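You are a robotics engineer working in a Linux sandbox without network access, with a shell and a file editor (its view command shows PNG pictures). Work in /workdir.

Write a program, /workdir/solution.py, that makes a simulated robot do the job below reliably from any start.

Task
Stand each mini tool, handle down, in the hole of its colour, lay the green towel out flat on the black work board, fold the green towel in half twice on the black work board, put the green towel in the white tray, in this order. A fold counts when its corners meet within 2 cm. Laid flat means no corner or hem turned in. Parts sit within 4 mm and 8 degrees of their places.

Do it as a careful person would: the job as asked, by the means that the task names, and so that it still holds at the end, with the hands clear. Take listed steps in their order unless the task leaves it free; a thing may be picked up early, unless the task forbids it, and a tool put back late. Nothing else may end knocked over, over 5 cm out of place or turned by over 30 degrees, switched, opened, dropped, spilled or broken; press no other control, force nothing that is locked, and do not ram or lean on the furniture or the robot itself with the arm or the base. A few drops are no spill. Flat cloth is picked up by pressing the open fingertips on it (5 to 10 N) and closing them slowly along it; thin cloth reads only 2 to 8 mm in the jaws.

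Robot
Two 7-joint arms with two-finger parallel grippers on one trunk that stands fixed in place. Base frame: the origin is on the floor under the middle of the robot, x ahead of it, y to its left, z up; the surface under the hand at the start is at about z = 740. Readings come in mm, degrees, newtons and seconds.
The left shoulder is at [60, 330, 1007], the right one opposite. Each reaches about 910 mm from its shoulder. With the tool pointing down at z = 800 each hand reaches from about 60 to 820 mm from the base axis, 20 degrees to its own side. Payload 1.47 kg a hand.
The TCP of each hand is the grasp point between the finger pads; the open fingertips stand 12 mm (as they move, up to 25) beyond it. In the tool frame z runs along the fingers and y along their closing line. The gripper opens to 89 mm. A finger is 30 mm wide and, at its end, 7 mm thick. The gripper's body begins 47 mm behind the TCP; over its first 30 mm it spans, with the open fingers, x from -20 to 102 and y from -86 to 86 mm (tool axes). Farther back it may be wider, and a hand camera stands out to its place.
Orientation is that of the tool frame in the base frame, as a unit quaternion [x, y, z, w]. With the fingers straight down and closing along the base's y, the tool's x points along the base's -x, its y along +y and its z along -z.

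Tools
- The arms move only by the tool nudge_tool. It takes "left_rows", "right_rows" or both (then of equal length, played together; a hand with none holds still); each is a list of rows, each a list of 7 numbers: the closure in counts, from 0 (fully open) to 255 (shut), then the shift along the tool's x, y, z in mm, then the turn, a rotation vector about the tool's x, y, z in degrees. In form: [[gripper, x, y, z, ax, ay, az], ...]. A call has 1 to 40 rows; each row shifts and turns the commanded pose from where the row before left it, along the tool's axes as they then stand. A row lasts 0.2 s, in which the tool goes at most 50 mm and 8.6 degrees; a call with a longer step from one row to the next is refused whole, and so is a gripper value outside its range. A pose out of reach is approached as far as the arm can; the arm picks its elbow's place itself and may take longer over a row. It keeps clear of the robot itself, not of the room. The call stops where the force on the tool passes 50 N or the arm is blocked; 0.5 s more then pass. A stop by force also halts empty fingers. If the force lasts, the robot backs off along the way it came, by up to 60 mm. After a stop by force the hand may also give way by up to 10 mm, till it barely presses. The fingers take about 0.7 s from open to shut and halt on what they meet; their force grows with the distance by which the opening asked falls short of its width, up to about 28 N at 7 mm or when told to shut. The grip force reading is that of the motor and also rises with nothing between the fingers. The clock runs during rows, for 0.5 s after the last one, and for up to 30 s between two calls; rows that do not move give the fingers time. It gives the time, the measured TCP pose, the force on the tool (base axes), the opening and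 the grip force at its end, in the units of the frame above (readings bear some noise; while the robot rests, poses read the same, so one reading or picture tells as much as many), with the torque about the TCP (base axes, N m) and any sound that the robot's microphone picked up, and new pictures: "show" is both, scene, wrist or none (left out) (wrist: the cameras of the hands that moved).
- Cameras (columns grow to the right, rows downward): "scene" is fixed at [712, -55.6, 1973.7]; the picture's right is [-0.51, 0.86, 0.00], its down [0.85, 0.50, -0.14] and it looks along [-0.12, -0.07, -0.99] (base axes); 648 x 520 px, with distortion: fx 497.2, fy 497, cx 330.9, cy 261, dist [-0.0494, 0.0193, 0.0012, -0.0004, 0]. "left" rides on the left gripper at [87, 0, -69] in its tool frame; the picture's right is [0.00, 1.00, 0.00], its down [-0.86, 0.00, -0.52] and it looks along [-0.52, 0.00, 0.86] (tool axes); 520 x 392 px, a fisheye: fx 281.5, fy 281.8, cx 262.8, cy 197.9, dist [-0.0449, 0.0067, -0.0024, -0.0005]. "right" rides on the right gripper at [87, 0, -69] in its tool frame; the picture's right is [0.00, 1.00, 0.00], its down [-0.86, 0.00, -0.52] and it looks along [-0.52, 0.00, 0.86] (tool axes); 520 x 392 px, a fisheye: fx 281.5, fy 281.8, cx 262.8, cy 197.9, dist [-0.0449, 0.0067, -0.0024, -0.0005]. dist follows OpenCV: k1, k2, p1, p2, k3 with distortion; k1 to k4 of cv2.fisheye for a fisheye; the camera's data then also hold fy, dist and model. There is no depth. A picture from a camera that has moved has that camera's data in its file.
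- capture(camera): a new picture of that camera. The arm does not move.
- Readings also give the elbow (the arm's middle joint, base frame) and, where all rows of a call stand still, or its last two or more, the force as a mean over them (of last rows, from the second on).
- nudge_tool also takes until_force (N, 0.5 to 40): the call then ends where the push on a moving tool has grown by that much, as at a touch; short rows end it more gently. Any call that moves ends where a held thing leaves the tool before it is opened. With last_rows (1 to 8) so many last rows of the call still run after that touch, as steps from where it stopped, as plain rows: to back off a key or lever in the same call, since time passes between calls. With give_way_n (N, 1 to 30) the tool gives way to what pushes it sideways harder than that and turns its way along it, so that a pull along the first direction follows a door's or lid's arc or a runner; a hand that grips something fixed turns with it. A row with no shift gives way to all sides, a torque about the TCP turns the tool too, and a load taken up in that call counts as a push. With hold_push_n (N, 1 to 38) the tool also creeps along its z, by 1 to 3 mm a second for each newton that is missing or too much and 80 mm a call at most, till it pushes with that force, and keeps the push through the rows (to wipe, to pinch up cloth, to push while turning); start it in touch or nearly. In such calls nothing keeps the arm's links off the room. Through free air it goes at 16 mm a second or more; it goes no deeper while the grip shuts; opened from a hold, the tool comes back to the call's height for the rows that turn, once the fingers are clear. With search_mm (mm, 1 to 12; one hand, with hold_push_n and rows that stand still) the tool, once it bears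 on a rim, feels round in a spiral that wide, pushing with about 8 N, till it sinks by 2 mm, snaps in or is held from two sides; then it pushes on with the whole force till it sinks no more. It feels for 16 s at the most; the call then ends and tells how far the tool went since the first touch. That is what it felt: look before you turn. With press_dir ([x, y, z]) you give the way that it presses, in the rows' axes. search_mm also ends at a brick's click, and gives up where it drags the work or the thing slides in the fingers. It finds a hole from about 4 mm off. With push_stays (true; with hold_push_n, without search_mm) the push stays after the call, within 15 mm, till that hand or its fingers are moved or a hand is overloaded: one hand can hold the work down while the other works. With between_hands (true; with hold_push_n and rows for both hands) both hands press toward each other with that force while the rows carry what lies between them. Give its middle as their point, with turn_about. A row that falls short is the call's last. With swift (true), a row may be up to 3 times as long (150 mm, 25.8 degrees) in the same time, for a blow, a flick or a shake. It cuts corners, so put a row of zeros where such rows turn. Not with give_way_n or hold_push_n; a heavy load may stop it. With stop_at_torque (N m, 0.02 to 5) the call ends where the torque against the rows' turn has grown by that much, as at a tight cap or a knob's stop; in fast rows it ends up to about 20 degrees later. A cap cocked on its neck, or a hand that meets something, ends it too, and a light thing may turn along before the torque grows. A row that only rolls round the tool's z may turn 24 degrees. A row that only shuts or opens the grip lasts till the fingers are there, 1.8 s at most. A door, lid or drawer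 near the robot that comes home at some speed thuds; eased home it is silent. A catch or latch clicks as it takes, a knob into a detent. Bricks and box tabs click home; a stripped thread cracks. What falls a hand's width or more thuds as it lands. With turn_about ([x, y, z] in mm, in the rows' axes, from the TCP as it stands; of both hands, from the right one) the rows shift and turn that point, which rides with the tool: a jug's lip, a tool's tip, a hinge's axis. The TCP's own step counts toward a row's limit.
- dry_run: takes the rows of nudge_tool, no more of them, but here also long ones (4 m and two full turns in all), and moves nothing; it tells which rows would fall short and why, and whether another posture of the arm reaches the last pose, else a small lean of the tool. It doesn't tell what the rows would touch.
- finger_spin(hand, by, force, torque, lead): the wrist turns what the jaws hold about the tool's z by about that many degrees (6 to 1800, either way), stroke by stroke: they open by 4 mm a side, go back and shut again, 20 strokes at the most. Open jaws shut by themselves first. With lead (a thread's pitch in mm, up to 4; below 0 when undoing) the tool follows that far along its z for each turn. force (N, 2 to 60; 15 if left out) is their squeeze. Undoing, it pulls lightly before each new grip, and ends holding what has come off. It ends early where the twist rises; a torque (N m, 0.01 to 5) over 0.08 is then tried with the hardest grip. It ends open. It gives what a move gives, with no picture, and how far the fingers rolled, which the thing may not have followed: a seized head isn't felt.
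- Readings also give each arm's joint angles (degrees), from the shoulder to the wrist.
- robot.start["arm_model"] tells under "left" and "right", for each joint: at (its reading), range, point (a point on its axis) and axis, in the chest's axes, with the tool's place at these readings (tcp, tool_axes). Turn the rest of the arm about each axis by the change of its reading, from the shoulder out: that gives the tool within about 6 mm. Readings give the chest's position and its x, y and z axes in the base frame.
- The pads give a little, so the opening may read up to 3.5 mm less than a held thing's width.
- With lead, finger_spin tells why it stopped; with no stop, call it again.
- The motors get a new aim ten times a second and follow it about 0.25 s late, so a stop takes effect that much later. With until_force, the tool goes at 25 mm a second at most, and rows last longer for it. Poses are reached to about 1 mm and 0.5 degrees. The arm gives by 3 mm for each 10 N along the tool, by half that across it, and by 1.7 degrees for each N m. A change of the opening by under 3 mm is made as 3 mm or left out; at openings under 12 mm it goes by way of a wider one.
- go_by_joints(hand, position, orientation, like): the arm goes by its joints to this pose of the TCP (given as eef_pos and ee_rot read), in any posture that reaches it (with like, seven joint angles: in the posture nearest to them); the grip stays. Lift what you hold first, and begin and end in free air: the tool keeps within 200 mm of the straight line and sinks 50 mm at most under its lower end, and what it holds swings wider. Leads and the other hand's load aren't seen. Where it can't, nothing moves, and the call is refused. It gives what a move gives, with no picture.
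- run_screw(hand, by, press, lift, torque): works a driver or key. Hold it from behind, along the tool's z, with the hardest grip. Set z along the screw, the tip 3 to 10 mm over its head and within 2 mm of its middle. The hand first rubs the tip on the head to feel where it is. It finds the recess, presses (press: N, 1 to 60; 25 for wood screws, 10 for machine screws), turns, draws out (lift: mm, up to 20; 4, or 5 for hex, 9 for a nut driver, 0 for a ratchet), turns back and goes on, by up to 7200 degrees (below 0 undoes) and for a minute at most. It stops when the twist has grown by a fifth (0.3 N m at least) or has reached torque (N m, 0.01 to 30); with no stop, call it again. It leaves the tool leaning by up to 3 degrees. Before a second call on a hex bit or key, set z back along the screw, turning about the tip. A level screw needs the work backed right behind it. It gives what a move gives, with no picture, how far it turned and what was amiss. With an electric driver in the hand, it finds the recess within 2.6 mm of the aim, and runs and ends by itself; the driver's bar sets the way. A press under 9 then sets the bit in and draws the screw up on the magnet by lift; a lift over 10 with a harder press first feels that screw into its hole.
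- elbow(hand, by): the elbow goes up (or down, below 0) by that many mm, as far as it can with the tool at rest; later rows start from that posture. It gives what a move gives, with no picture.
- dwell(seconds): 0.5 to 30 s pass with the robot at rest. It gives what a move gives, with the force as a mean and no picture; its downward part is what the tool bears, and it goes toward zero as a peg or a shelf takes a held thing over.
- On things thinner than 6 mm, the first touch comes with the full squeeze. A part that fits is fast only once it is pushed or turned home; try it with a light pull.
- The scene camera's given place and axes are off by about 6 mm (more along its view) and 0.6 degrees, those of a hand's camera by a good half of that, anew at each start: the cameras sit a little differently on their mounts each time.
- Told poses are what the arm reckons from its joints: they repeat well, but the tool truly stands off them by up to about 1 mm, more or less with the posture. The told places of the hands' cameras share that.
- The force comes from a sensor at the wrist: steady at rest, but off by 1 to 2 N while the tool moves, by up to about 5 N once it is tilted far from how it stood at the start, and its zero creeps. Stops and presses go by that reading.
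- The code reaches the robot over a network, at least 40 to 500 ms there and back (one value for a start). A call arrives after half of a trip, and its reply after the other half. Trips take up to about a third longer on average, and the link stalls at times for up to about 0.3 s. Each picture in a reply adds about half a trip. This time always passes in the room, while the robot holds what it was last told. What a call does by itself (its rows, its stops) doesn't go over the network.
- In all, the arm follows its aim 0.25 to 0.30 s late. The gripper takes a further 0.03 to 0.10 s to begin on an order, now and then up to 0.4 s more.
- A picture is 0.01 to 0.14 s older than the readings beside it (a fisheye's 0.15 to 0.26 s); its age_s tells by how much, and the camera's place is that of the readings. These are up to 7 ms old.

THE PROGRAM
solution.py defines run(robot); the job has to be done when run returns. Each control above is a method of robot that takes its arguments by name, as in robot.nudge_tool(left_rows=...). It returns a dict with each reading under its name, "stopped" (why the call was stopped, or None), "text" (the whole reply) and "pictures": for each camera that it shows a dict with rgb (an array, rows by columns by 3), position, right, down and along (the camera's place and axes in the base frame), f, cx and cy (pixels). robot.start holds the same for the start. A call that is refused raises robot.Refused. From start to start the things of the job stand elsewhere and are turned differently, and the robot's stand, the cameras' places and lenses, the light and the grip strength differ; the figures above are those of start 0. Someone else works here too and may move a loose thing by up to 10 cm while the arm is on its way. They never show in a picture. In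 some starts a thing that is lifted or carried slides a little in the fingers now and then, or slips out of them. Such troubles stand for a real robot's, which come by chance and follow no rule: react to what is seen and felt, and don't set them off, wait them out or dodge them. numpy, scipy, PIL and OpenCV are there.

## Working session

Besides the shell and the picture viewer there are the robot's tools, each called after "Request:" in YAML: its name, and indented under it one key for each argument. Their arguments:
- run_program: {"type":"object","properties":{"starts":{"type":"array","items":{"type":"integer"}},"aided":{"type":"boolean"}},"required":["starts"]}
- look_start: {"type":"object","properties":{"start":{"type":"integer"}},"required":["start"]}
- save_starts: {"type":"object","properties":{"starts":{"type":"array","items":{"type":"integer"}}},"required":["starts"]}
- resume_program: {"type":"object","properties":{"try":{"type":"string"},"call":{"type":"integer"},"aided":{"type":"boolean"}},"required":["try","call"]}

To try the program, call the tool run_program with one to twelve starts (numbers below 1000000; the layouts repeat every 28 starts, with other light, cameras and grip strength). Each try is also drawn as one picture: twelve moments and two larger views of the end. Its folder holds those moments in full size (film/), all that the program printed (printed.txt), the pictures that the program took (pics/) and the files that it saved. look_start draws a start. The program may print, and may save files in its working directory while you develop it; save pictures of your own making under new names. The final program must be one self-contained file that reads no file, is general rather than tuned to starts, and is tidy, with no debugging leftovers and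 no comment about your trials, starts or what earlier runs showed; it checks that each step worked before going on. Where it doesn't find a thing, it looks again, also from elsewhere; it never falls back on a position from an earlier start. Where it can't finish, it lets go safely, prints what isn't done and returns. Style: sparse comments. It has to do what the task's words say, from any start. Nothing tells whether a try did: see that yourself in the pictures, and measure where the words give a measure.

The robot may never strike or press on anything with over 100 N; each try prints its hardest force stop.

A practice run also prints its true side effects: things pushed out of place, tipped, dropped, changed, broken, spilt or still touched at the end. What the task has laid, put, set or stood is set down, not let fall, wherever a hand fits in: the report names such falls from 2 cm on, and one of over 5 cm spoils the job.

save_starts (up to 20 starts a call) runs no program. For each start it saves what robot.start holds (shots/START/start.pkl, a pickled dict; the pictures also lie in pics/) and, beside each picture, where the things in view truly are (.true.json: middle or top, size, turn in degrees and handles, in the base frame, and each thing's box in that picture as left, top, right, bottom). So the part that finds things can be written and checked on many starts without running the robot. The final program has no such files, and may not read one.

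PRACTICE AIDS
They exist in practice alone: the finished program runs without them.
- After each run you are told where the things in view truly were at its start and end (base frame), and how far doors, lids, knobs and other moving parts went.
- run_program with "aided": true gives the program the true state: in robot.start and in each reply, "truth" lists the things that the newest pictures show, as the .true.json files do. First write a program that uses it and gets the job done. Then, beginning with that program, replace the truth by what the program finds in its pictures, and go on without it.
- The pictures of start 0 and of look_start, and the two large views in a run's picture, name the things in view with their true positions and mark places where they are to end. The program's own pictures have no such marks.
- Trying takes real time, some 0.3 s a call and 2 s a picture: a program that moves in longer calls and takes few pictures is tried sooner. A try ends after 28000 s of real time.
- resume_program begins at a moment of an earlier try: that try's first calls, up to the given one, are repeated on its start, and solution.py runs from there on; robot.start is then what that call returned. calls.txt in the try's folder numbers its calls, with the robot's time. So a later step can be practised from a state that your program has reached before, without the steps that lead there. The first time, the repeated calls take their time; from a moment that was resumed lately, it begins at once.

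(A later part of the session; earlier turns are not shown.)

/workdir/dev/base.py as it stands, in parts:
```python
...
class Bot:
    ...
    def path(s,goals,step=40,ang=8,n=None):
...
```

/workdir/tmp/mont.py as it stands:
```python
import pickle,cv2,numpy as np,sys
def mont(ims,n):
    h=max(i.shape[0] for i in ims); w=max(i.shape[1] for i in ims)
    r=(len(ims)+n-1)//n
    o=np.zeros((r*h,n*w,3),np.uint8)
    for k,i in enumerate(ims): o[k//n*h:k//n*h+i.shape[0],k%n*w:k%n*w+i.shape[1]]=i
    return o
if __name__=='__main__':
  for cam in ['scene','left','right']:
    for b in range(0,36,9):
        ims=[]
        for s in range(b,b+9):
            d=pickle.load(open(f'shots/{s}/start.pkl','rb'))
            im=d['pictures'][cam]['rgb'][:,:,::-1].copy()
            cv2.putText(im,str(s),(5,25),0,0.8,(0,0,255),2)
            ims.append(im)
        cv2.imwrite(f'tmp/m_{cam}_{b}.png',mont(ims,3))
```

Request:
run_program:
  starts: [63,64,65,70,83,92]
  aided: true

```text
start 63: the program ran to its end; ended at 19 s after 10 calls; force stops 0; side effects: none; picture: runs/036_start63/film.png
truly, at the start (base frame, mm): mini trowel middle [485.0, 230.0, 756.0], turned 179.0 degrees; mini dibber middle [529.0, 234.0, 756.0], turned 179.0 degrees; mini rake middle [573.0, 232.0, 758.0], turned 179.0 degrees; mini brush middle [617.0, 236.0, 756.0], turned 178.0 degrees; mini spade middle [661.0, 234.0, 756.0], turned 179.0 degrees; mini lifter middle [705.0, 233.0, 756.0], turned 179.0 degrees; mini tamper middle [749.0, 238.0, 756.0], turned 179.0 degrees; mini pick middle [793.0, 232.0, 756.0], turned 180.0 degrees; green towel middle [634.0, -102.0, 749.0], its own corners [[386.0, -10.0, 741.0], [464.0, -299.0, 752.0], [873.0, -189.0, 750.0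], [792.0, 96.0, 750.0]], 100% lying open; black work board top [725.0, -135.0, 749.0], turned -90.0 degrees; tray top [625.0, -460.0, 753.0], turned -90.0 degrees
truly, at the end (base frame, mm): mini trowel middle [485.0, 230.0, 756.0], turned 179.0 degrees; mini dibber middle [529.0, 234.0, 756.0], turned 179.0 degrees; mini rake middle [573.0, 232.0, 758.0], turned 179.0 degrees; mini brush middle [617.0, 236.0, 756.0], turned 178.0 degrees; mini spade middle [661.0, 234.0, 756.0], turned 179.0 degrees; mini lifter middle [705.0, 233.0, 756.0], turned 179.0 degrees; mini tamper middle [749.0, 238.0, 756.0], turned 179.0 degrees; mini pick middle [793.0, 232.0, 756.0], turned 180.0 degrees; green towel middle [656.0, -140.0, 751.0], its own corners [[425.0, -34.0, 741.0], [483.0, -320.0, 752.0], [887.0, -218.0, 750.0], [785.0, 55.0, 750.0]], 95% lying open; black work board top [725.0, -135.0, 749.0], turned -90.0 degrees; tray top [625.0, -460.0, 753.0], turned -90.0 degrees; black work board middle [725.0, -135.0, 744.0], turned -90.0 degrees; tool block middle [640.0, 90.0, 769.0], turned 0.0 degrees

start 64: the program ran to its end; ended at 16 s after 10 calls; force stops 0; side effects: none; picture: runs/036_start64/film.png
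truly, at the start (base frame, mm): mini trowel middle [485.0, 230.0, 756.0], turned 179.0 degrees; mini dibber middle [529.0, 234.0, 756.0], turned 179.0 degrees; mini rake middle [573.0, 232.0, 758.0], turned 179.0 degrees; mini brush middle [617.0, 236.0, 756.0], turned 178.0 degrees; mini spade middle [661.0, 234.0, 756.0], turned 179.0 degrees; mini lifter middle [705.0, 233.0, 756.0], turned 179.0 degrees; mini tamper middle [749.0, 238.0, 756.0], turned 179.0 degrees; mini pick middle [793.0, 232.0, 756.0], turned 180.0 degrees; green towel middle [680.0, -112.0, 750.0], its own corners [[480.0, 63.0, 750.0], [452.0, -236.0, 752.0], [872.0, -279.0, 750.0], [899.0, 20.0, 750.0]], 100% lying open; black work board top [725.0, -135.0, 749.0], turned -90.0 degrees; tray top [625.0, -460.0, 753.0], turned -90.0 degrees
truly, at the end (base frame, mm): mini trowel middle [485.0, 230.0, 756.0], turned 179.0 degrees; mini dibber middle [529.0, 234.0, 756.0], turned 179.0 degrees; mini rake middle [573.0, 232.0, 758.0], turned 179.0 degrees; mini brush middle [617.0, 236.0, 756.0], turned 178.0 degrees; mini spade middle [661.0, 234.0, 756.0], turned 179.0 degrees; mini lifter middle [705.0, 233.0, 756.0], turned 179.0 degrees; mini tamper middle [749.0, 238.0, 756.0], turned 179.0 degrees; mini pick middle [793.0, 232.0, 756.0], turned 180.0 degrees; green towel middle [678.0, -134.0, 750.0], its own corners [[490.0, 34.0, 750.0], [456.0, -261.0, 752.0], [877.0, -289.0, 750.0], [884.0, 11.0, 750.0]], 100% lying open; black work board top [725.0, -135.0, 749.0], turned -90.0 degrees; tray top [625.0, -460.0, 753.0], turned -90.0 degrees; black work board middle [725.0, -135.0, 744.0], turned -90.0 degrees; tool block middle [646.0, 81.0, 770.0], turned 6.0 degrees

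start 65: the program ran to its end; ended at 20 s after 10 calls; force stops 0; side effects: none; picture: runs/036_start65/film.png
truly, at the start (base frame, mm): mini trowel middle [485.0, 230.0, 756.0], turned 179.0 degrees; mini dibber middle [529.0, 234.0, 756.0], turned 179.0 degrees; mini rake middle [573.0, 232.0, 758.0], turned 179.0 degrees; mini brush middle [617.0, 236.0, 756.0], turned 178.0 degrees; mini spade middle [661.0, 234.0, 756.0], turned 179.0 degrees; mini lifter middle [705.0, 233.0, 756.0], turned 179.0 degrees; mini tamper middle [749.0, 238.0, 756.0], turned 179.0 degrees; mini pick middle [793.0, 232.0, 756.0], turned 180.0 degrees; green towel middle [671.0, -121.0, 750.0], its own corners [[418.0, -43.0, 743.0], [513.0, -328.0, 752.0], [915.0, -195.0, 750.0], [816.0, 88.0, 750.0]], 100% lying open; black work board top [725.0, -135.0, 749.0], turned -90.0 degrees; tray top [625.0, -460.0, 753.0], turned -90.0 degrees; black work board middle [725.0, -135.0, 744.0], turned -90.0 degrees; tool block middle [640.0, 95.0, 770.0], turned 1.0 degrees
truly, at the end (base frame, mm): mini trowel middle [485.0, 230.0, 756.0], turned 179.0 degrees; mini dibber middle [529.0, 234.0, 756.0], turned 179.0 degrees; mini rake middle [573.0, 232.0, 758.0], turned 179.0 degrees; mini brush middle [617.0, 236.0, 756.0], turned 178.0 degrees; mini spade middle [661.0, 234.0, 756.0], turned 179.0 degrees; mini lifter middle [705.0, 233.0, 756.0], turned 179.0 degrees; mini tamper middle [749.0, 238.0, 756.0], turned 179.0 degrees; mini pick middle [793.0, 232.0, 756.0], turned 180.0 degrees; green towel middle [683.0, -141.0, 750.0], its own corners [[446.0, -48.0, 750.0], [522.0, -337.0, 752.0], [920.0, -207.0, 750.0], [808.0, 62.0, 750.0]], 97%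 lying open; black work board top [725.0, -135.0, 749.0], turned -90.0 degrees; tray top [625.0, -460.0, 753.0], turned -90.0 degrees; black work board middle [725.0, -135.0, 744.0], turned -90.0 degrees; tool block middle [636.0, 82.0, 770.0], turned -5.0 degrees

start 70: the program ran to its end; ended at 18 s after 10 calls; force stops 0; side effects: none; picture: runs/036_start70/film.png
truly, at the start (base frame, mm): mini trowel middle [485.0, 130.0, 756.0], turned 179.0 degrees; mini dibber middle [529.0, 134.0, 756.0], turned 179.0 degrees; mini rake middle [573.0, 132.0, 758.0], turned 179.0 degrees; mini brush middle [617.0, 136.0, 756.0], turned 178.0 degrees; mini spade middle [661.0, 134.0, 756.0], turned 179.0 degrees; mini lifter middle [705.0, 133.0, 756.0], turned 179.0 degrees; mini tamper middle [749.0, 138.0, 756.0], turned 179.0 degrees; mini pick middle [793.0, 132.0, 756.0], turned 180.0 degrees; green towel middle [643.0, -218.0, 750.0], its own corners [[398.0, -120.0, 741.0], [470.0, -411.0, 752.0], [880.0, -309.0, 750.0], [804.0, -22.0, 750.0]], 100% lying open; black work board top [725.0, -235.0, 749.0], turned -90.0 degrees; tray top [625.0, -560.0, 753.0], turned -90.0 degrees; tool block middle [638.0, -10.0, 770.0], turned -2.0 degrees; black work board middle [725.0, -235.0, 744.0], turned -90.0 degrees
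truly, at the end (base frame, mm): mini trowel middle [485.0, 130.0, 756.0], turned 179.0 degrees; mini dibber middle [529.0, 134.0, 756.0], turned 179.0 degrees; mini rake middle [573.0, 132.0, 758.0], turned 179.0 degrees; mini brush middle [617.0, 136.0, 756.0], turned 178.0 degrees; mini spade middle [661.0, 134.0, 756.0], turned 179.0 degrees; mini lifter middle [705.0, 133.0, 756.0], turned 179.0 degrees; mini tamper middle [749.0, 138.0, 756.0], turned 179.0 degrees; mini pick middle [793.0, 132.0, 756.0], turned 180.0 degrees; green towel middle [659.0, -244.0, 750.0], its own corners [[425.0, -139.0, 746.0], [488.0, -428.0, 752.0], [892.0, -326.0, 750.0], [789.0, -51.0, 766.0]], 98% lying open; black work board top [725.0, -235.0, 749.0], turned -90.0 degrees; tray top [625.0, -560.0, 753.0], turned -90.0 degrees; black work board middle [725.0, -235.0, 744.0], turned -90.0 degrees; tool block middle [634.0, -23.0, 770.0], turned -8.0 degrees

start 83: the program ran to its end; ended at 20 s after 10 calls; force stops 0; side effects: none; picture: runs/036_start83/film.png
truly, at the start (base frame, mm): mini trowel middle [485.0, 280.0, 756.0], turned 179.0 degrees; mini dibber middle [529.0, 284.0, 756.0], turned 179.0 degrees; mini rake middle [573.0, 282.0, 758.0], turned 179.0 degrees; mini brush middle [617.0, 286.0, 756.0], turned 178.0 degrees; mini spade middle [661.0, 284.0, 756.0], turned 179.0 degrees; mini lifter middle [705.0, 283.0, 756.0], turned 179.0 degrees; mini tamper middle [749.0, 288.0, 756.0], turned 179.0 degrees; mini pick middle [793.0, 282.0, 756.0], turned 180.0 degrees; green towel middle [642.0, -65.0, 749.0], its own corners [[397.0, 32.0, 741.0], [468.0, -258.0, 752.0], [878.0, -158.0, 750.0], [804.0, 131.0, 750.0]],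 100% lying open; black work board top [725.0, -85.0, 749.0], turned -90.0 degrees; tray top [625.0, -410.0, 753.0], turned -90.0 degrees; tool block middle [640.0, 146.0, 770.0], turned 1.0 degrees
truly, at the end (base frame, mm): mini trowel middle [485.0, 280.0, 756.0], turned 179.0 degrees; mini dibber middle [529.0, 284.0, 756.0], turned 179.0 degrees; mini rake middle [573.0, 282.0, 758.0], turned 179.0 degrees; mini brush middle [617.0, 286.0, 756.0], turned 178.0 degrees; mini spade middle [661.0, 284.0, 756.0], turned 179.0 degrees; mini lifter middle [705.0, 283.0, 756.0], turned 179.0 degrees; mini tamper middle [749.0, 288.0, 756.0], turned 179.0 degrees; mini pick middle [793.0, 282.0, 756.0], turned 180.0 degrees; green towel middle [661.0, -92.0, 750.0], its own corners [[427.0, 12.0, 747.0], [493.0, -276.0, 752.0], [893.0, -174.0, 750.0], [795.0, 98.0, 759.0]], 96% lying open; black work board top [725.0, -85.0, 749.0], turned -90.0 degrees; tray top [625.0, -410.0, 753.0], turned -90.0 degrees; tool block middle [635.0, 131.0, 770.0], turned -6.0 degrees; black work board middle [725.0, -85.0, 744.0], turned -90.0 degrees

start 92: the program ran to its end; ended at 21 s after 10 calls; force stops 0; side effects: none; picture: runs/036_start92/film.png
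truly, at the start (base frame, mm): mini trowel middle [485.0, 230.0, 756.0], turned 179.0 degrees; mini dibber middle [529.0, 234.0, 756.0], turned 179.0 degrees; mini rake middle [573.0, 232.0, 758.0], turned 179.0 degrees; mini brush middle [617.0, 236.0, 756.0], turned 178.0 degrees; mini spade middle [661.0, 234.0, 756.0], turned 179.0 degrees; mini lifter middle [705.0, 233.0, 756.0], turned 179.0 degrees; mini tamper middle [749.0, 238.0, 756.0], turned 179.0 degrees; mini pick middle [793.0, 232.0, 756.0], turned 180.0 degrees; green towel middle [680.0, -112.0, 750.0], its own corners [[480.0, 63.0, 750.0], [452.0, -236.0, 752.0], [872.0, -279.0, 750.0], [899.0, 20.0, 750.0]], 100% lying open; black work board top [725.0, -135.0, 749.0], turned -90.0 degrees; tray top [625.0, -460.0, 753.0], turned -90.0 degrees
truly, at the end (base frame, mm): mini trowel middle [485.0, 230.0, 756.0], turned 179.0 degrees; mini dibber middle [529.0, 234.0, 756.0], turned 179.0 degrees; mini rake middle [573.0, 232.0, 758.0], turned 179.0 degrees; mini brush middle [617.0, 236.0, 756.0], turned 178.0 degrees; mini spade middle [661.0, 234.0, 756.0], turned 179.0 degrees; mini lifter middle [705.0, 233.0, 756.0], turned 179.0 degrees; mini tamper middle [749.0, 238.0, 756.0], turned 179.0 degrees; mini pick middle [793.0, 232.0, 756.0], turned 180.0 degrees; green towel middle [676.0, -133.0, 750.0], its own corners [[490.0, 33.0, 750.0], [454.0, -262.0, 752.0], [875.0, -288.0, 750.0], [884.0, 12.0, 750.0]], 100% lying open; black work board top [725.0, -135.0, 749.0], turned -90.0 degrees; tray top [625.0, -460.0, 753.0], turned -90.0 degrees; black work board middle [725.0, -135.0, 744.0], turned -90.0 degrees; tool block middle [646.0, 80.0, 770.0], turned 6.0 degrees
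```

```bash
cd /workdir; for d in runs/036*; do echo == $d; cat $d/log.txt | sed -E "s/, 7[0-9][0-9]\]/]/g; s/ +/ /g"; done; python3 - <<'E'
import sys,glob,cv2
sys.path.insert(0,'/workdir/tmp')
from mont import mont
cv2.imwrite('/workdir/tmp/s.png',mont([cv2.imread(sorted(glob.glob(d+'/pics/*_right.png'))[-1]) for d in sorted(glob.glob('/workdir/runs/036*'))],3))
E
```

```text
== runs/036_start63
{'at': [790, -170], 'd': [3, -14], 'n': 4, 'push': 14, 's': 0}
touch r p[ 790.8 -168.7 776.5] F[-3.2 -0.1 12.9] w7.2 g0
pull r p[ 793.7 -180.2 773.6] F[-3.4 2. 11.6] w7.9 g0
 t 9.2 true [[402, -17], [479, -306], [879, -187], [792, 96]]
[644.0, 109.0, 770.0] 8.0
pull r p[ 797.8 -191.7 773.5] F[-1. 4.4 13. ] w7.9 g0
 t 10.9 true [[411, -19], [481, -310], [882, -196], [790, 83]]
[643.0, 103.0, 770.0] 5.0
pull r p[ 801.2 -205.7 773.7] F[-2.2 3.9 14.3] w7.6 g0
 t 12.6 true [[419, -25], [482, -314], [884, -209], [787, 66]]
[642.0, 95.0, 770.0] 2.0
pull r p[ 804.5 -219.6 773.6] F[-2.1 4.6 13.8] w7.9 g0
 t 14.4 true [[427, -33], [484, -319], [887, -220], [785, 55]]
[640.0, 90.0, 769.0] 0.0
end t 18.5 true [[425, -34], [483, -320], [887, -218], [785, 55]]
[640.0, 90.0, 769.0] 0.0
== runs/036_start64
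{'at': [520, -205], 'd': [-1, -12], 'n': 3, 'push': 14, 's': 0}
touch r p[ 522.7 -203.6 775. ] F[-3.8 -1.2 14.7] w8.0 g1
pull r p[ 523. -212.1 775. ] F[-0.6 3.7 13.9] w8.0 g0
 t 8.9 true [[481, 56], [455, -242], [874, -279], [897, 21]]
[642.0, 91.0, 770.0] 1.0
pull r p[ 522.8 -223.6 775. ] F[ 0.3 4.3 14.2] w8.0 g0
 t 10.6 true [[485, 44], [456, -253], [878, -281], [891, 19]]
[644.0, 86.0, 770.0] 4.0
pull r p[ 522.1 -236.3 774.9] F[ 0.5 4.8 12.9] w8.0 g0
 t 12.3 true [[490, 34], [456, -261], [877, -287], [884, 13]]
[646.0, 81.0, 770.0] 6.0
end t 16.3 true [[490, 34], [456, -261], [877, -289], [884, 11]]
[646.0, 81.0, 770.0] 6.0
== runs/036_start65
{'at': [790, -180], 'd': [3, -12], 'n': 3, 'push': 9, 's': 0}
touch r p[ 788.1 -179. 776.6] F[-2.5 -0.3 8.8] w8.8 g0
pull r p[ 791.1 -188.3 775.9] F[-1.9 2. 7.1] w9.2 g0
 t 10.6 true [[428, -44], [519, -329], [916, -191], [817, 87]]
[640.0, 95.0, 770.0] 1.0
pull r p[ 794.9 -201.1 773.7] F[-1.3 2.1 7.4] w7.9 g0
 t 12.9 true [[439, -47], [523, -334], [918, -197], [813, 74]]
[638.0, 89.0, 770.0] -2.0
pull r p[ 798.8 -210.9 773.5] F[-1.5 3. 8.7] w7.9 g0
 t 14.7 true [[446, -48], [522, -336], [920, -205], [808, 62]]
[636.0, 82.0, 770.0] -5.0
end t 19.8 true [[446, -48], [522, -337], [920, -207], [808, 62]]
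[636.0, 82.0, 770.0] -5.0
== runs/036_start70
{'at': [790, -290], 'd': [3, -12], 'n': 3, 'push': 14, 's': -100}
touch r p[ 789.5 -290.1 776.8] F[-3.4 -0.4 12.7] w8.1 g0
pull r p[ 792.5 -299.5 774.7] F[-3.1 2.6 11.7] w8.8 g0
 t 10.0 true [[410, -129], [483, -419], [889, -312], [803, -27]]
[637.0, -13.0, 770.0] -3.0
pull r p[ 797.2 -309.5 774.3] F[-2.6 4.3 13.8] w8.5 g0
 t 11.9 true [[418, -134], [487, -423], [890, -318], [797, -36]]
[636.0, -18.0, 770.0] -5.0
pull r p[ 800.5 -320.9 774.4] F[-1.2 4.6 13.8] w8.5 g0
 t 13.8 true [[425, -139], [489, -428], [892, -326], [789, -51]]
[634.0, -24.0, 770.0] -8.0
end t 18.3 true [[425, -139], [488, -428], [892, -326], [789, -51]]
[634.0, -23.0, 770.0] -8.0
== runs/036_start83
{'at': [790, -140], 'd': [3, -12], 'n': 3, 'push': 20, 's': 50}
touch r p[ 792. -137. 774.7] F[-4.2 -0.2 13.8] w8.0 g0
pull r p[ 797.2 -143. 773.1] F[-4.1 4.8 19.2] w8.4 g0
 t 10.7 true [[412, 20], [491, -268], [890, -154], [804, 130]]
[639.0, 145.0, 770.0] 1.0
pull r p[ 801.8 -154.3 772.9] F[-3. 5.7 20.2] w8.4 g0
 t 12.6 true [[420, 18], [493, -271], [892, -161], [801, 118]]
[638.0, 140.0, 770.0] -2.0
pull r p[ 804.8 -166.2 773. ] F[-2. 5.9 20. ] w8.4 g0
 t 14.5 true [[427, 13], [493, -275], [894, -171], [796, 103]]
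[636.0, 133.0, 770.0] -5.0
end t 19.8 true [[427, 12], [493, -276], [893, -174], [795, 98]]
[635.0, 131.0, 770.0] -6.0
== runs/036_start92
{'at': [520, -205], 'd': [-1, -12], 'n': 3, 'push': 8, 's': 0}
touch r p[ 521.4 -204.5 775.8] F[-1.8 -1.1 8.1] w7.5 g0
pull r p[ 521.4 -213.3 775.7] F[0.1 3.1 7.2] w7.2 g0
 t 10.9 true [[482, 56], [454, -242], [874, -279], [896, 20]]
[642.0, 91.0, 770.0] 1.0
pull r p[ 521.1 -225.1 775.9] F[-0.3 3.4 9.1] w7.2 g0
 t 13.1 true [[486, 43], [454, -254], [875, -283], [889, 17]]
[644.0, 85.0, 770.0] 4.0
pull r p[ 520.3 -237.2 775.7] F[0.4 2.7 7.5] w7.2 g0
 t 15.3 true [[491, 33], [454, -263], [875, -288], [884, 12]]
[646.0, 80.0, 770.0] 6.0
end t 20.2 true [[490, 33], [454, -262], [875, -288], [884, 12]]
[646.0, 80.0, 770.0] 6.0
```

View /workdir/tmp/s.png

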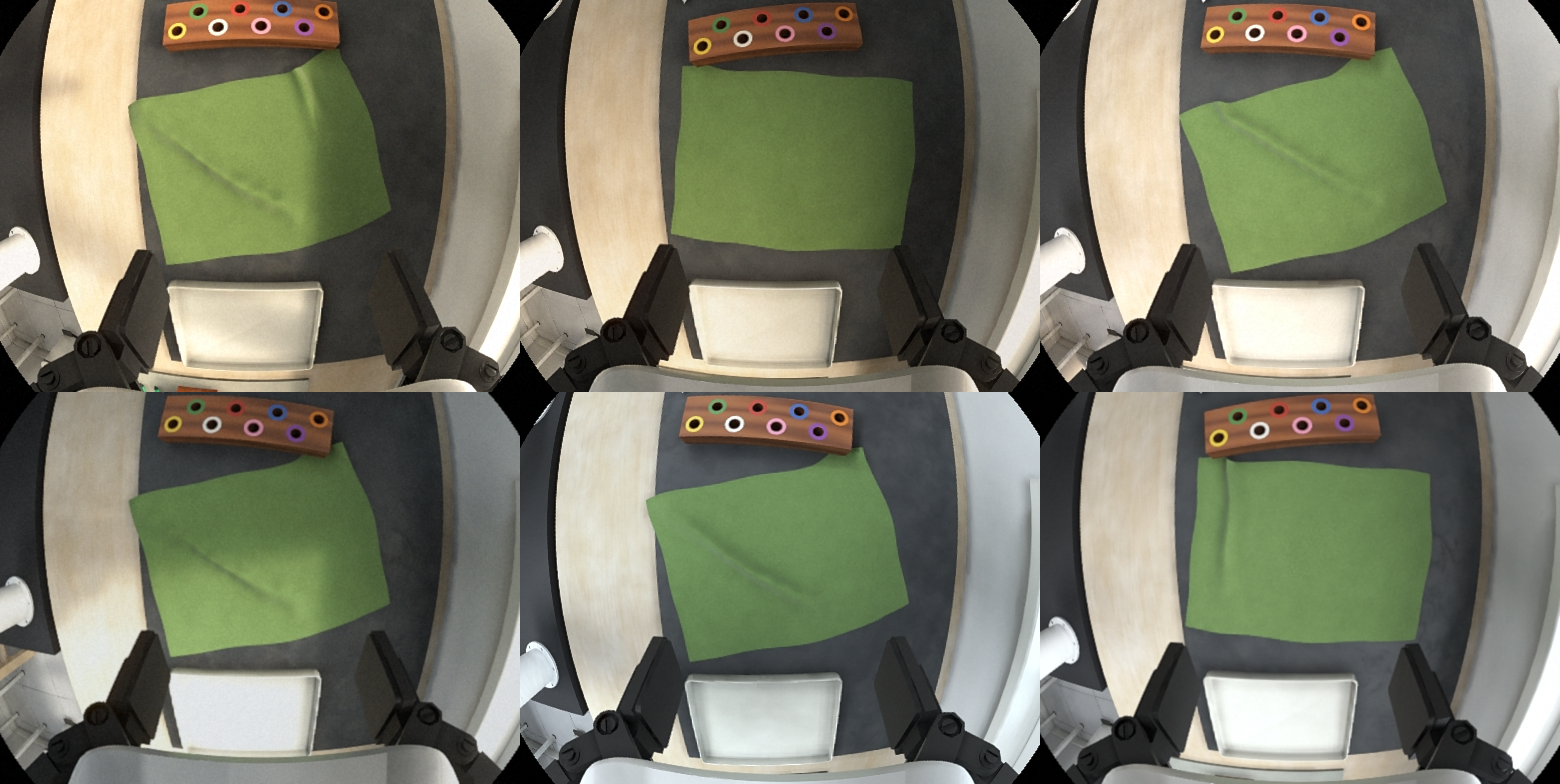

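```bash
cd /workdir; sed -n 3,14p runs/033_start96/log.txt | cut -c1-220; for d in runs/033_* runs/034_*; do echo -n "${d#runs/} "; grep -B6 GAP1 $d/log.txt | grep -E "look|up t|raised|GAP1" | sed -E "s/ +/ /g; s/look t [0-9.]+ centre \[[^]]*\] yaw [-0-9.]+//; s/area.*true/T/; s/err.*//; s/F\[[^]]*\] //g; s/real.*//; s/, 7[0-9][0-9]\]/]/g; s/up t [0-9.]+ true/up/; s/ 7[0-9][0-9]\.[0-9 ]\]/]/g" | tr '\n' '|' | sed -E 's/T \[\[[^|]*\|GAP1 fold1/GAP/' | cut -c1-300; echo; done
```

```text
  look t 43.1 centre [ 718.7 -249.1] yaw -8.1 [418.3 419.3] [297.8 297.7] area 0.990 true [[531, -73], [492, -370], [911, -429], [949, -132]] err [-2.1  1.9]
  tray [ 624.7 -557.1] 0 true [625.0, -560.0, 764.0] edge 445.0961035417928
 SLIDE [-120.     9.2] turn 8 to [ 598.7 -240. ]
  look t 72.0 centre [ 606.9 -241.4] yaw -1.6 [408.1 409.4] [288.1 297. ] area 0.959 true [[397, -87], [393, -385], [811, -400], [815, -100]] err [2.9 1.6]
 SLIDE [-8.   1.4] turn 2 to [ 598.9 -240. ]
  look t 89.1 centre [ 600.9 -240.6] yaw -0.7 [407.  409.1] [289. 298.] area 0.963 true [[388, -91], [390, -389], [808, -394], [805, -94]] err [3.2 1.4]
  raised l p[ 604.7 -117.9  791.5] F[-0.5 -1.6  0.1] w2.0 g25 | r p[ 601.8 -374.8  792.8] F[-0.3  1.7 -0.3] w2.4 g24
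  up t 103.4 true [[427, -84, 741], [412, -383, 743], [792, -394, 750], [787, -94, 750]]
  over t 109.8 true [[362, -87, 762], [361, -385, 755], [368, -392, 756], [368, -93, 766]]
  laid t 115.7 true [[478, -84, 751], [469, -384, 754], [473, -389, 750], [489, -90, 750]]
  look t 124.1 centre [ 570.6 -238.7] yaw -0.1 [187. 211.] [297. 304.] area 0.479 true [[472, -85], [469, -383], [473, -388], [490, -88]] err [94.6 -2.7]
GAP1 fold1 [18, -3] [4, -5]  real 548
033_start84   [413. 417.] [300. 297.] T [[462, 11], [466, -289], [887, -287], [880, 13]] | raised l p[674.8 -13.7] w2.4 g22 | r p[ 676.8 -271.] w2.4 g21| up [[485, 13], [486, -287], [867, -288], [860, 12]]|  [211.3 213.5] [300. 307.] GAP [8, -3] [4, -4] |

033_start85   [419. 419.] [296. 297.] T [[455, 10], [456, -289], [878, -294], [877, 6]] | raised l p[670.4 -17.1] w2.4 g28 | r p[ 668.3 -275.] w2.4 g28| up [[481, 13], [478, -287], [858, -294], [857, 6]]|  [211.1 212.3] [299. 306.9] GAP [9, -3] [5, -3] |

033_start86   [415. 418.] [295. 299.] T [[451, 10], [455, -288], [875, -289], [872, 11]] | raised l p[666.1 -16.9] w2.3 g28 | r p[ 667.7 -273.5] w2.3 g28| up [[476, 13], [478, -287], [858, -288], [852, 12]]|  [209.1 213.4] [300. 307.9] GAP [8, -5] [8, -4] |

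033_start88   [418. 419.1] [297.1 294.1] T [[453, 4], [461, -296], [883, -289], [873, 11]] | raised l p[667.4 -16.3] w2.4 g28 | r p[ 671.6 -273.1] w2.4 g25| up [[477, 8], [482, -293], [863, -289], [853, 11]]|  [211.1 211.4] [299. 308.] GAP [8, -4] [6, -3] |

033_start89   [415. 420.] [298. 296.] T [[459, 111], [463, -190], [885, -188], [878, 112]] | raised l p[673.1 85.5] w2.4 g28 | r p[ 672.6 -171.8] w2.4 g28| up [[483, 113], [483, -187], [864, -188], [858, 112]]|  [211.1 212.4] [300. 308.] GAP [8, -4] [6, -4] |

033_start90   [419. 414.] [299. 299.] T [[465, 8], [470, -292], [885, -292], [887, 8]] | raised l p[678.1 -17.4] w2.9 g17 | r p[ 677. -276.2] w2.4 g20| up [[490, 5], [506, -295], [862, -294], [864, 7]]|  [211.1 206. ] [302.4 290.9] GAP [6, -3] [2, -2] |

033_start96   [407. 409.1] [289. 298.] T [[388, -91], [390, -389], [808, -394], [805, -94]] | raised l p[ 604.7 -117.9] w2.0 g25 | r p[ 601.8 -374.8] w2.4 g24| up [[427, -84], [412, -383], [792, -394], [787, -94]]|  [187. 211.] [297. 304.] GAP [18, -3] [4, -5] |

033_start99   [414. 415.1] [292. 299.] T [[428, -40], [428, -338], [851, -342], [849, -42]] | raised l p[644.3 -65.2] w2.6 g28 | r p[ 640.9 -322.3] w2.6 g25| up [[456, -35], [451, -336], [832, -343], [831, -43]]|  [210.2 212.5] [301.1 309. ] GAP [8, -4] [6, -4] |

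034_start112   [415. 419.] [299. 297.] T [[464, 15], [465, -285], [886, -288], [881, 12]] | raised l p[670. -14.] w2.4 g28 | r p[ 670. -271.7] w2.4 g28| up [[481, 17], [479, -283], [860, -287], [857, 13]]|  [208. 206.] [306. 302.] GAP [4, -6] [5, -7] |

034_start113   [417. 420.] [298. 299.] T [[454, 10], [456, -290], [877, -293], [875, 7]] | raised l p[663.4 -17.2] w2.5 g25 | r p[ 662.1 -274.8] w2.5 g28| up [[477, 4], [493, -296], [853, -292], [849, 9]]|  [208.9 204.1] [301.4 296.2] GAP [5, -2] [-9, -3] |

034_start114   [415. 415.] [295.1 299.1] T [[451, 8], [454, -289], [873, -291], [872, 9]] | raised l p[659.9 -18.7] w2.3 g18 | r p[ 663.7 -275.8] w2.3 g23| up [[470, 8], [475, -291], [854, -288], [845, 12]]|  [211. 211.1] [299. 307.] GAP [8, -2] [3, -2] |

034_start115   [414. 418.1] [294. 297.] T [[428, -39], [429, -338], [850, -341], [849, -41]] | raised l p[641.4 -66.8] w2.3 g28 | r p[ 637.4 -324.9] w2.3 g24| up [[451, -35], [448, -336], [829, -342], [827, -42]]|  [210.3 212.6] [301.1 307. ] GAP [10, -4] [5, -4] |

034_start116   [417. 420.1] [300.1 299.1] T [[453, 4], [461, -296], [883, -289], [873, 10]] | raised l p[661.7 -17.6] w2.8 g7 | r p[ 667.6 -275.4] w2.4 g21| up [[471, 7], [478, -294], [860, -287], [847, 13]]|  [213.2 212.5] [301. 309.] GAP [7, -5] [3, -5] |

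034_start117   [417. 422.] [299. 299.] T [[461, 114], [462, -186], [884, -188], [879, 112]] | raised l p[669.9 85.3] w2.6 g27 | r p[ 669.5 -171.9] w2.6 g28| up [[480, 114], [479, -186], [861, -189], [856, 111]]|  [214. 214.1] [302. 311.] GAP [9, -4] [5, -4] |

034_start118 
034_start122   [415.1 418. ] [297. 295.] T [[464, 14], [464, -286], [886, -290], [883, 10]] | raised l p[675.1 -14.9] w2.4 g28 | r p[ 672.1 -272.4] w2.4 g27| up [[486, 17], [481, -283], [863, -291], [861, 9]]|  [210.2 212.4] [299. 306.] GAP [9, -4] [6, -3] |

034_start124   [405. 408.1] [289. 297.] T [[392, -92], [394, -391], [812, -394], [807, -94]] | raised l p[ 602.5 -115.7] w2.4 g23 | r p[ 599.4 -374.8] w2.4 g23| up [[414, -90], [410, -390], [790, -396], [788, -96]]|  [205.7 210.1] [299.4 304.1] GAP [13, -4] [3, -4] |

034_start125   [418. 416.] [298.1 296. ] T [[460, 7], [465, -293], [883, -291], [881, 8]] | raised l p[668.8 -21.] w2.4 g28 | r p[ 673. -279.2] w2.4 g27| up [[480, 9], [485, -291], [864, -290], [856, 10]]|  [213. 210.] [300. 300.] GAP [9, -10] [12, -10] |

034_start127   [416. 419.] [292. 298.] T [[427, -40], [430, -339], [852, -341], [849, -40]] | raised l p[639.4 -67.9] w2.6 g28 | r p[ 637.5 -325.1] w2.6 g25| up [[449, -37], [447, -337], [828, -342], [825, -41]]|  [210.2 213.7] [301.2 310. ] GAP [9, -4] [7, -3] |

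034_start128   [410. 411.] [287. 297.] T [[387, -90], [387, -390], [807, -395], [807, -95]] | raised l p[ 601.9 -118.4] w2.4 g28 | r p[ 602.7 -375.4] w2.4 g28| up [[414, -89], [412, -389], [790, -394], [788, -94]]|  [205.6 212.9] [300.5 305. ] GAP [9, -4] [4, -3] |
```

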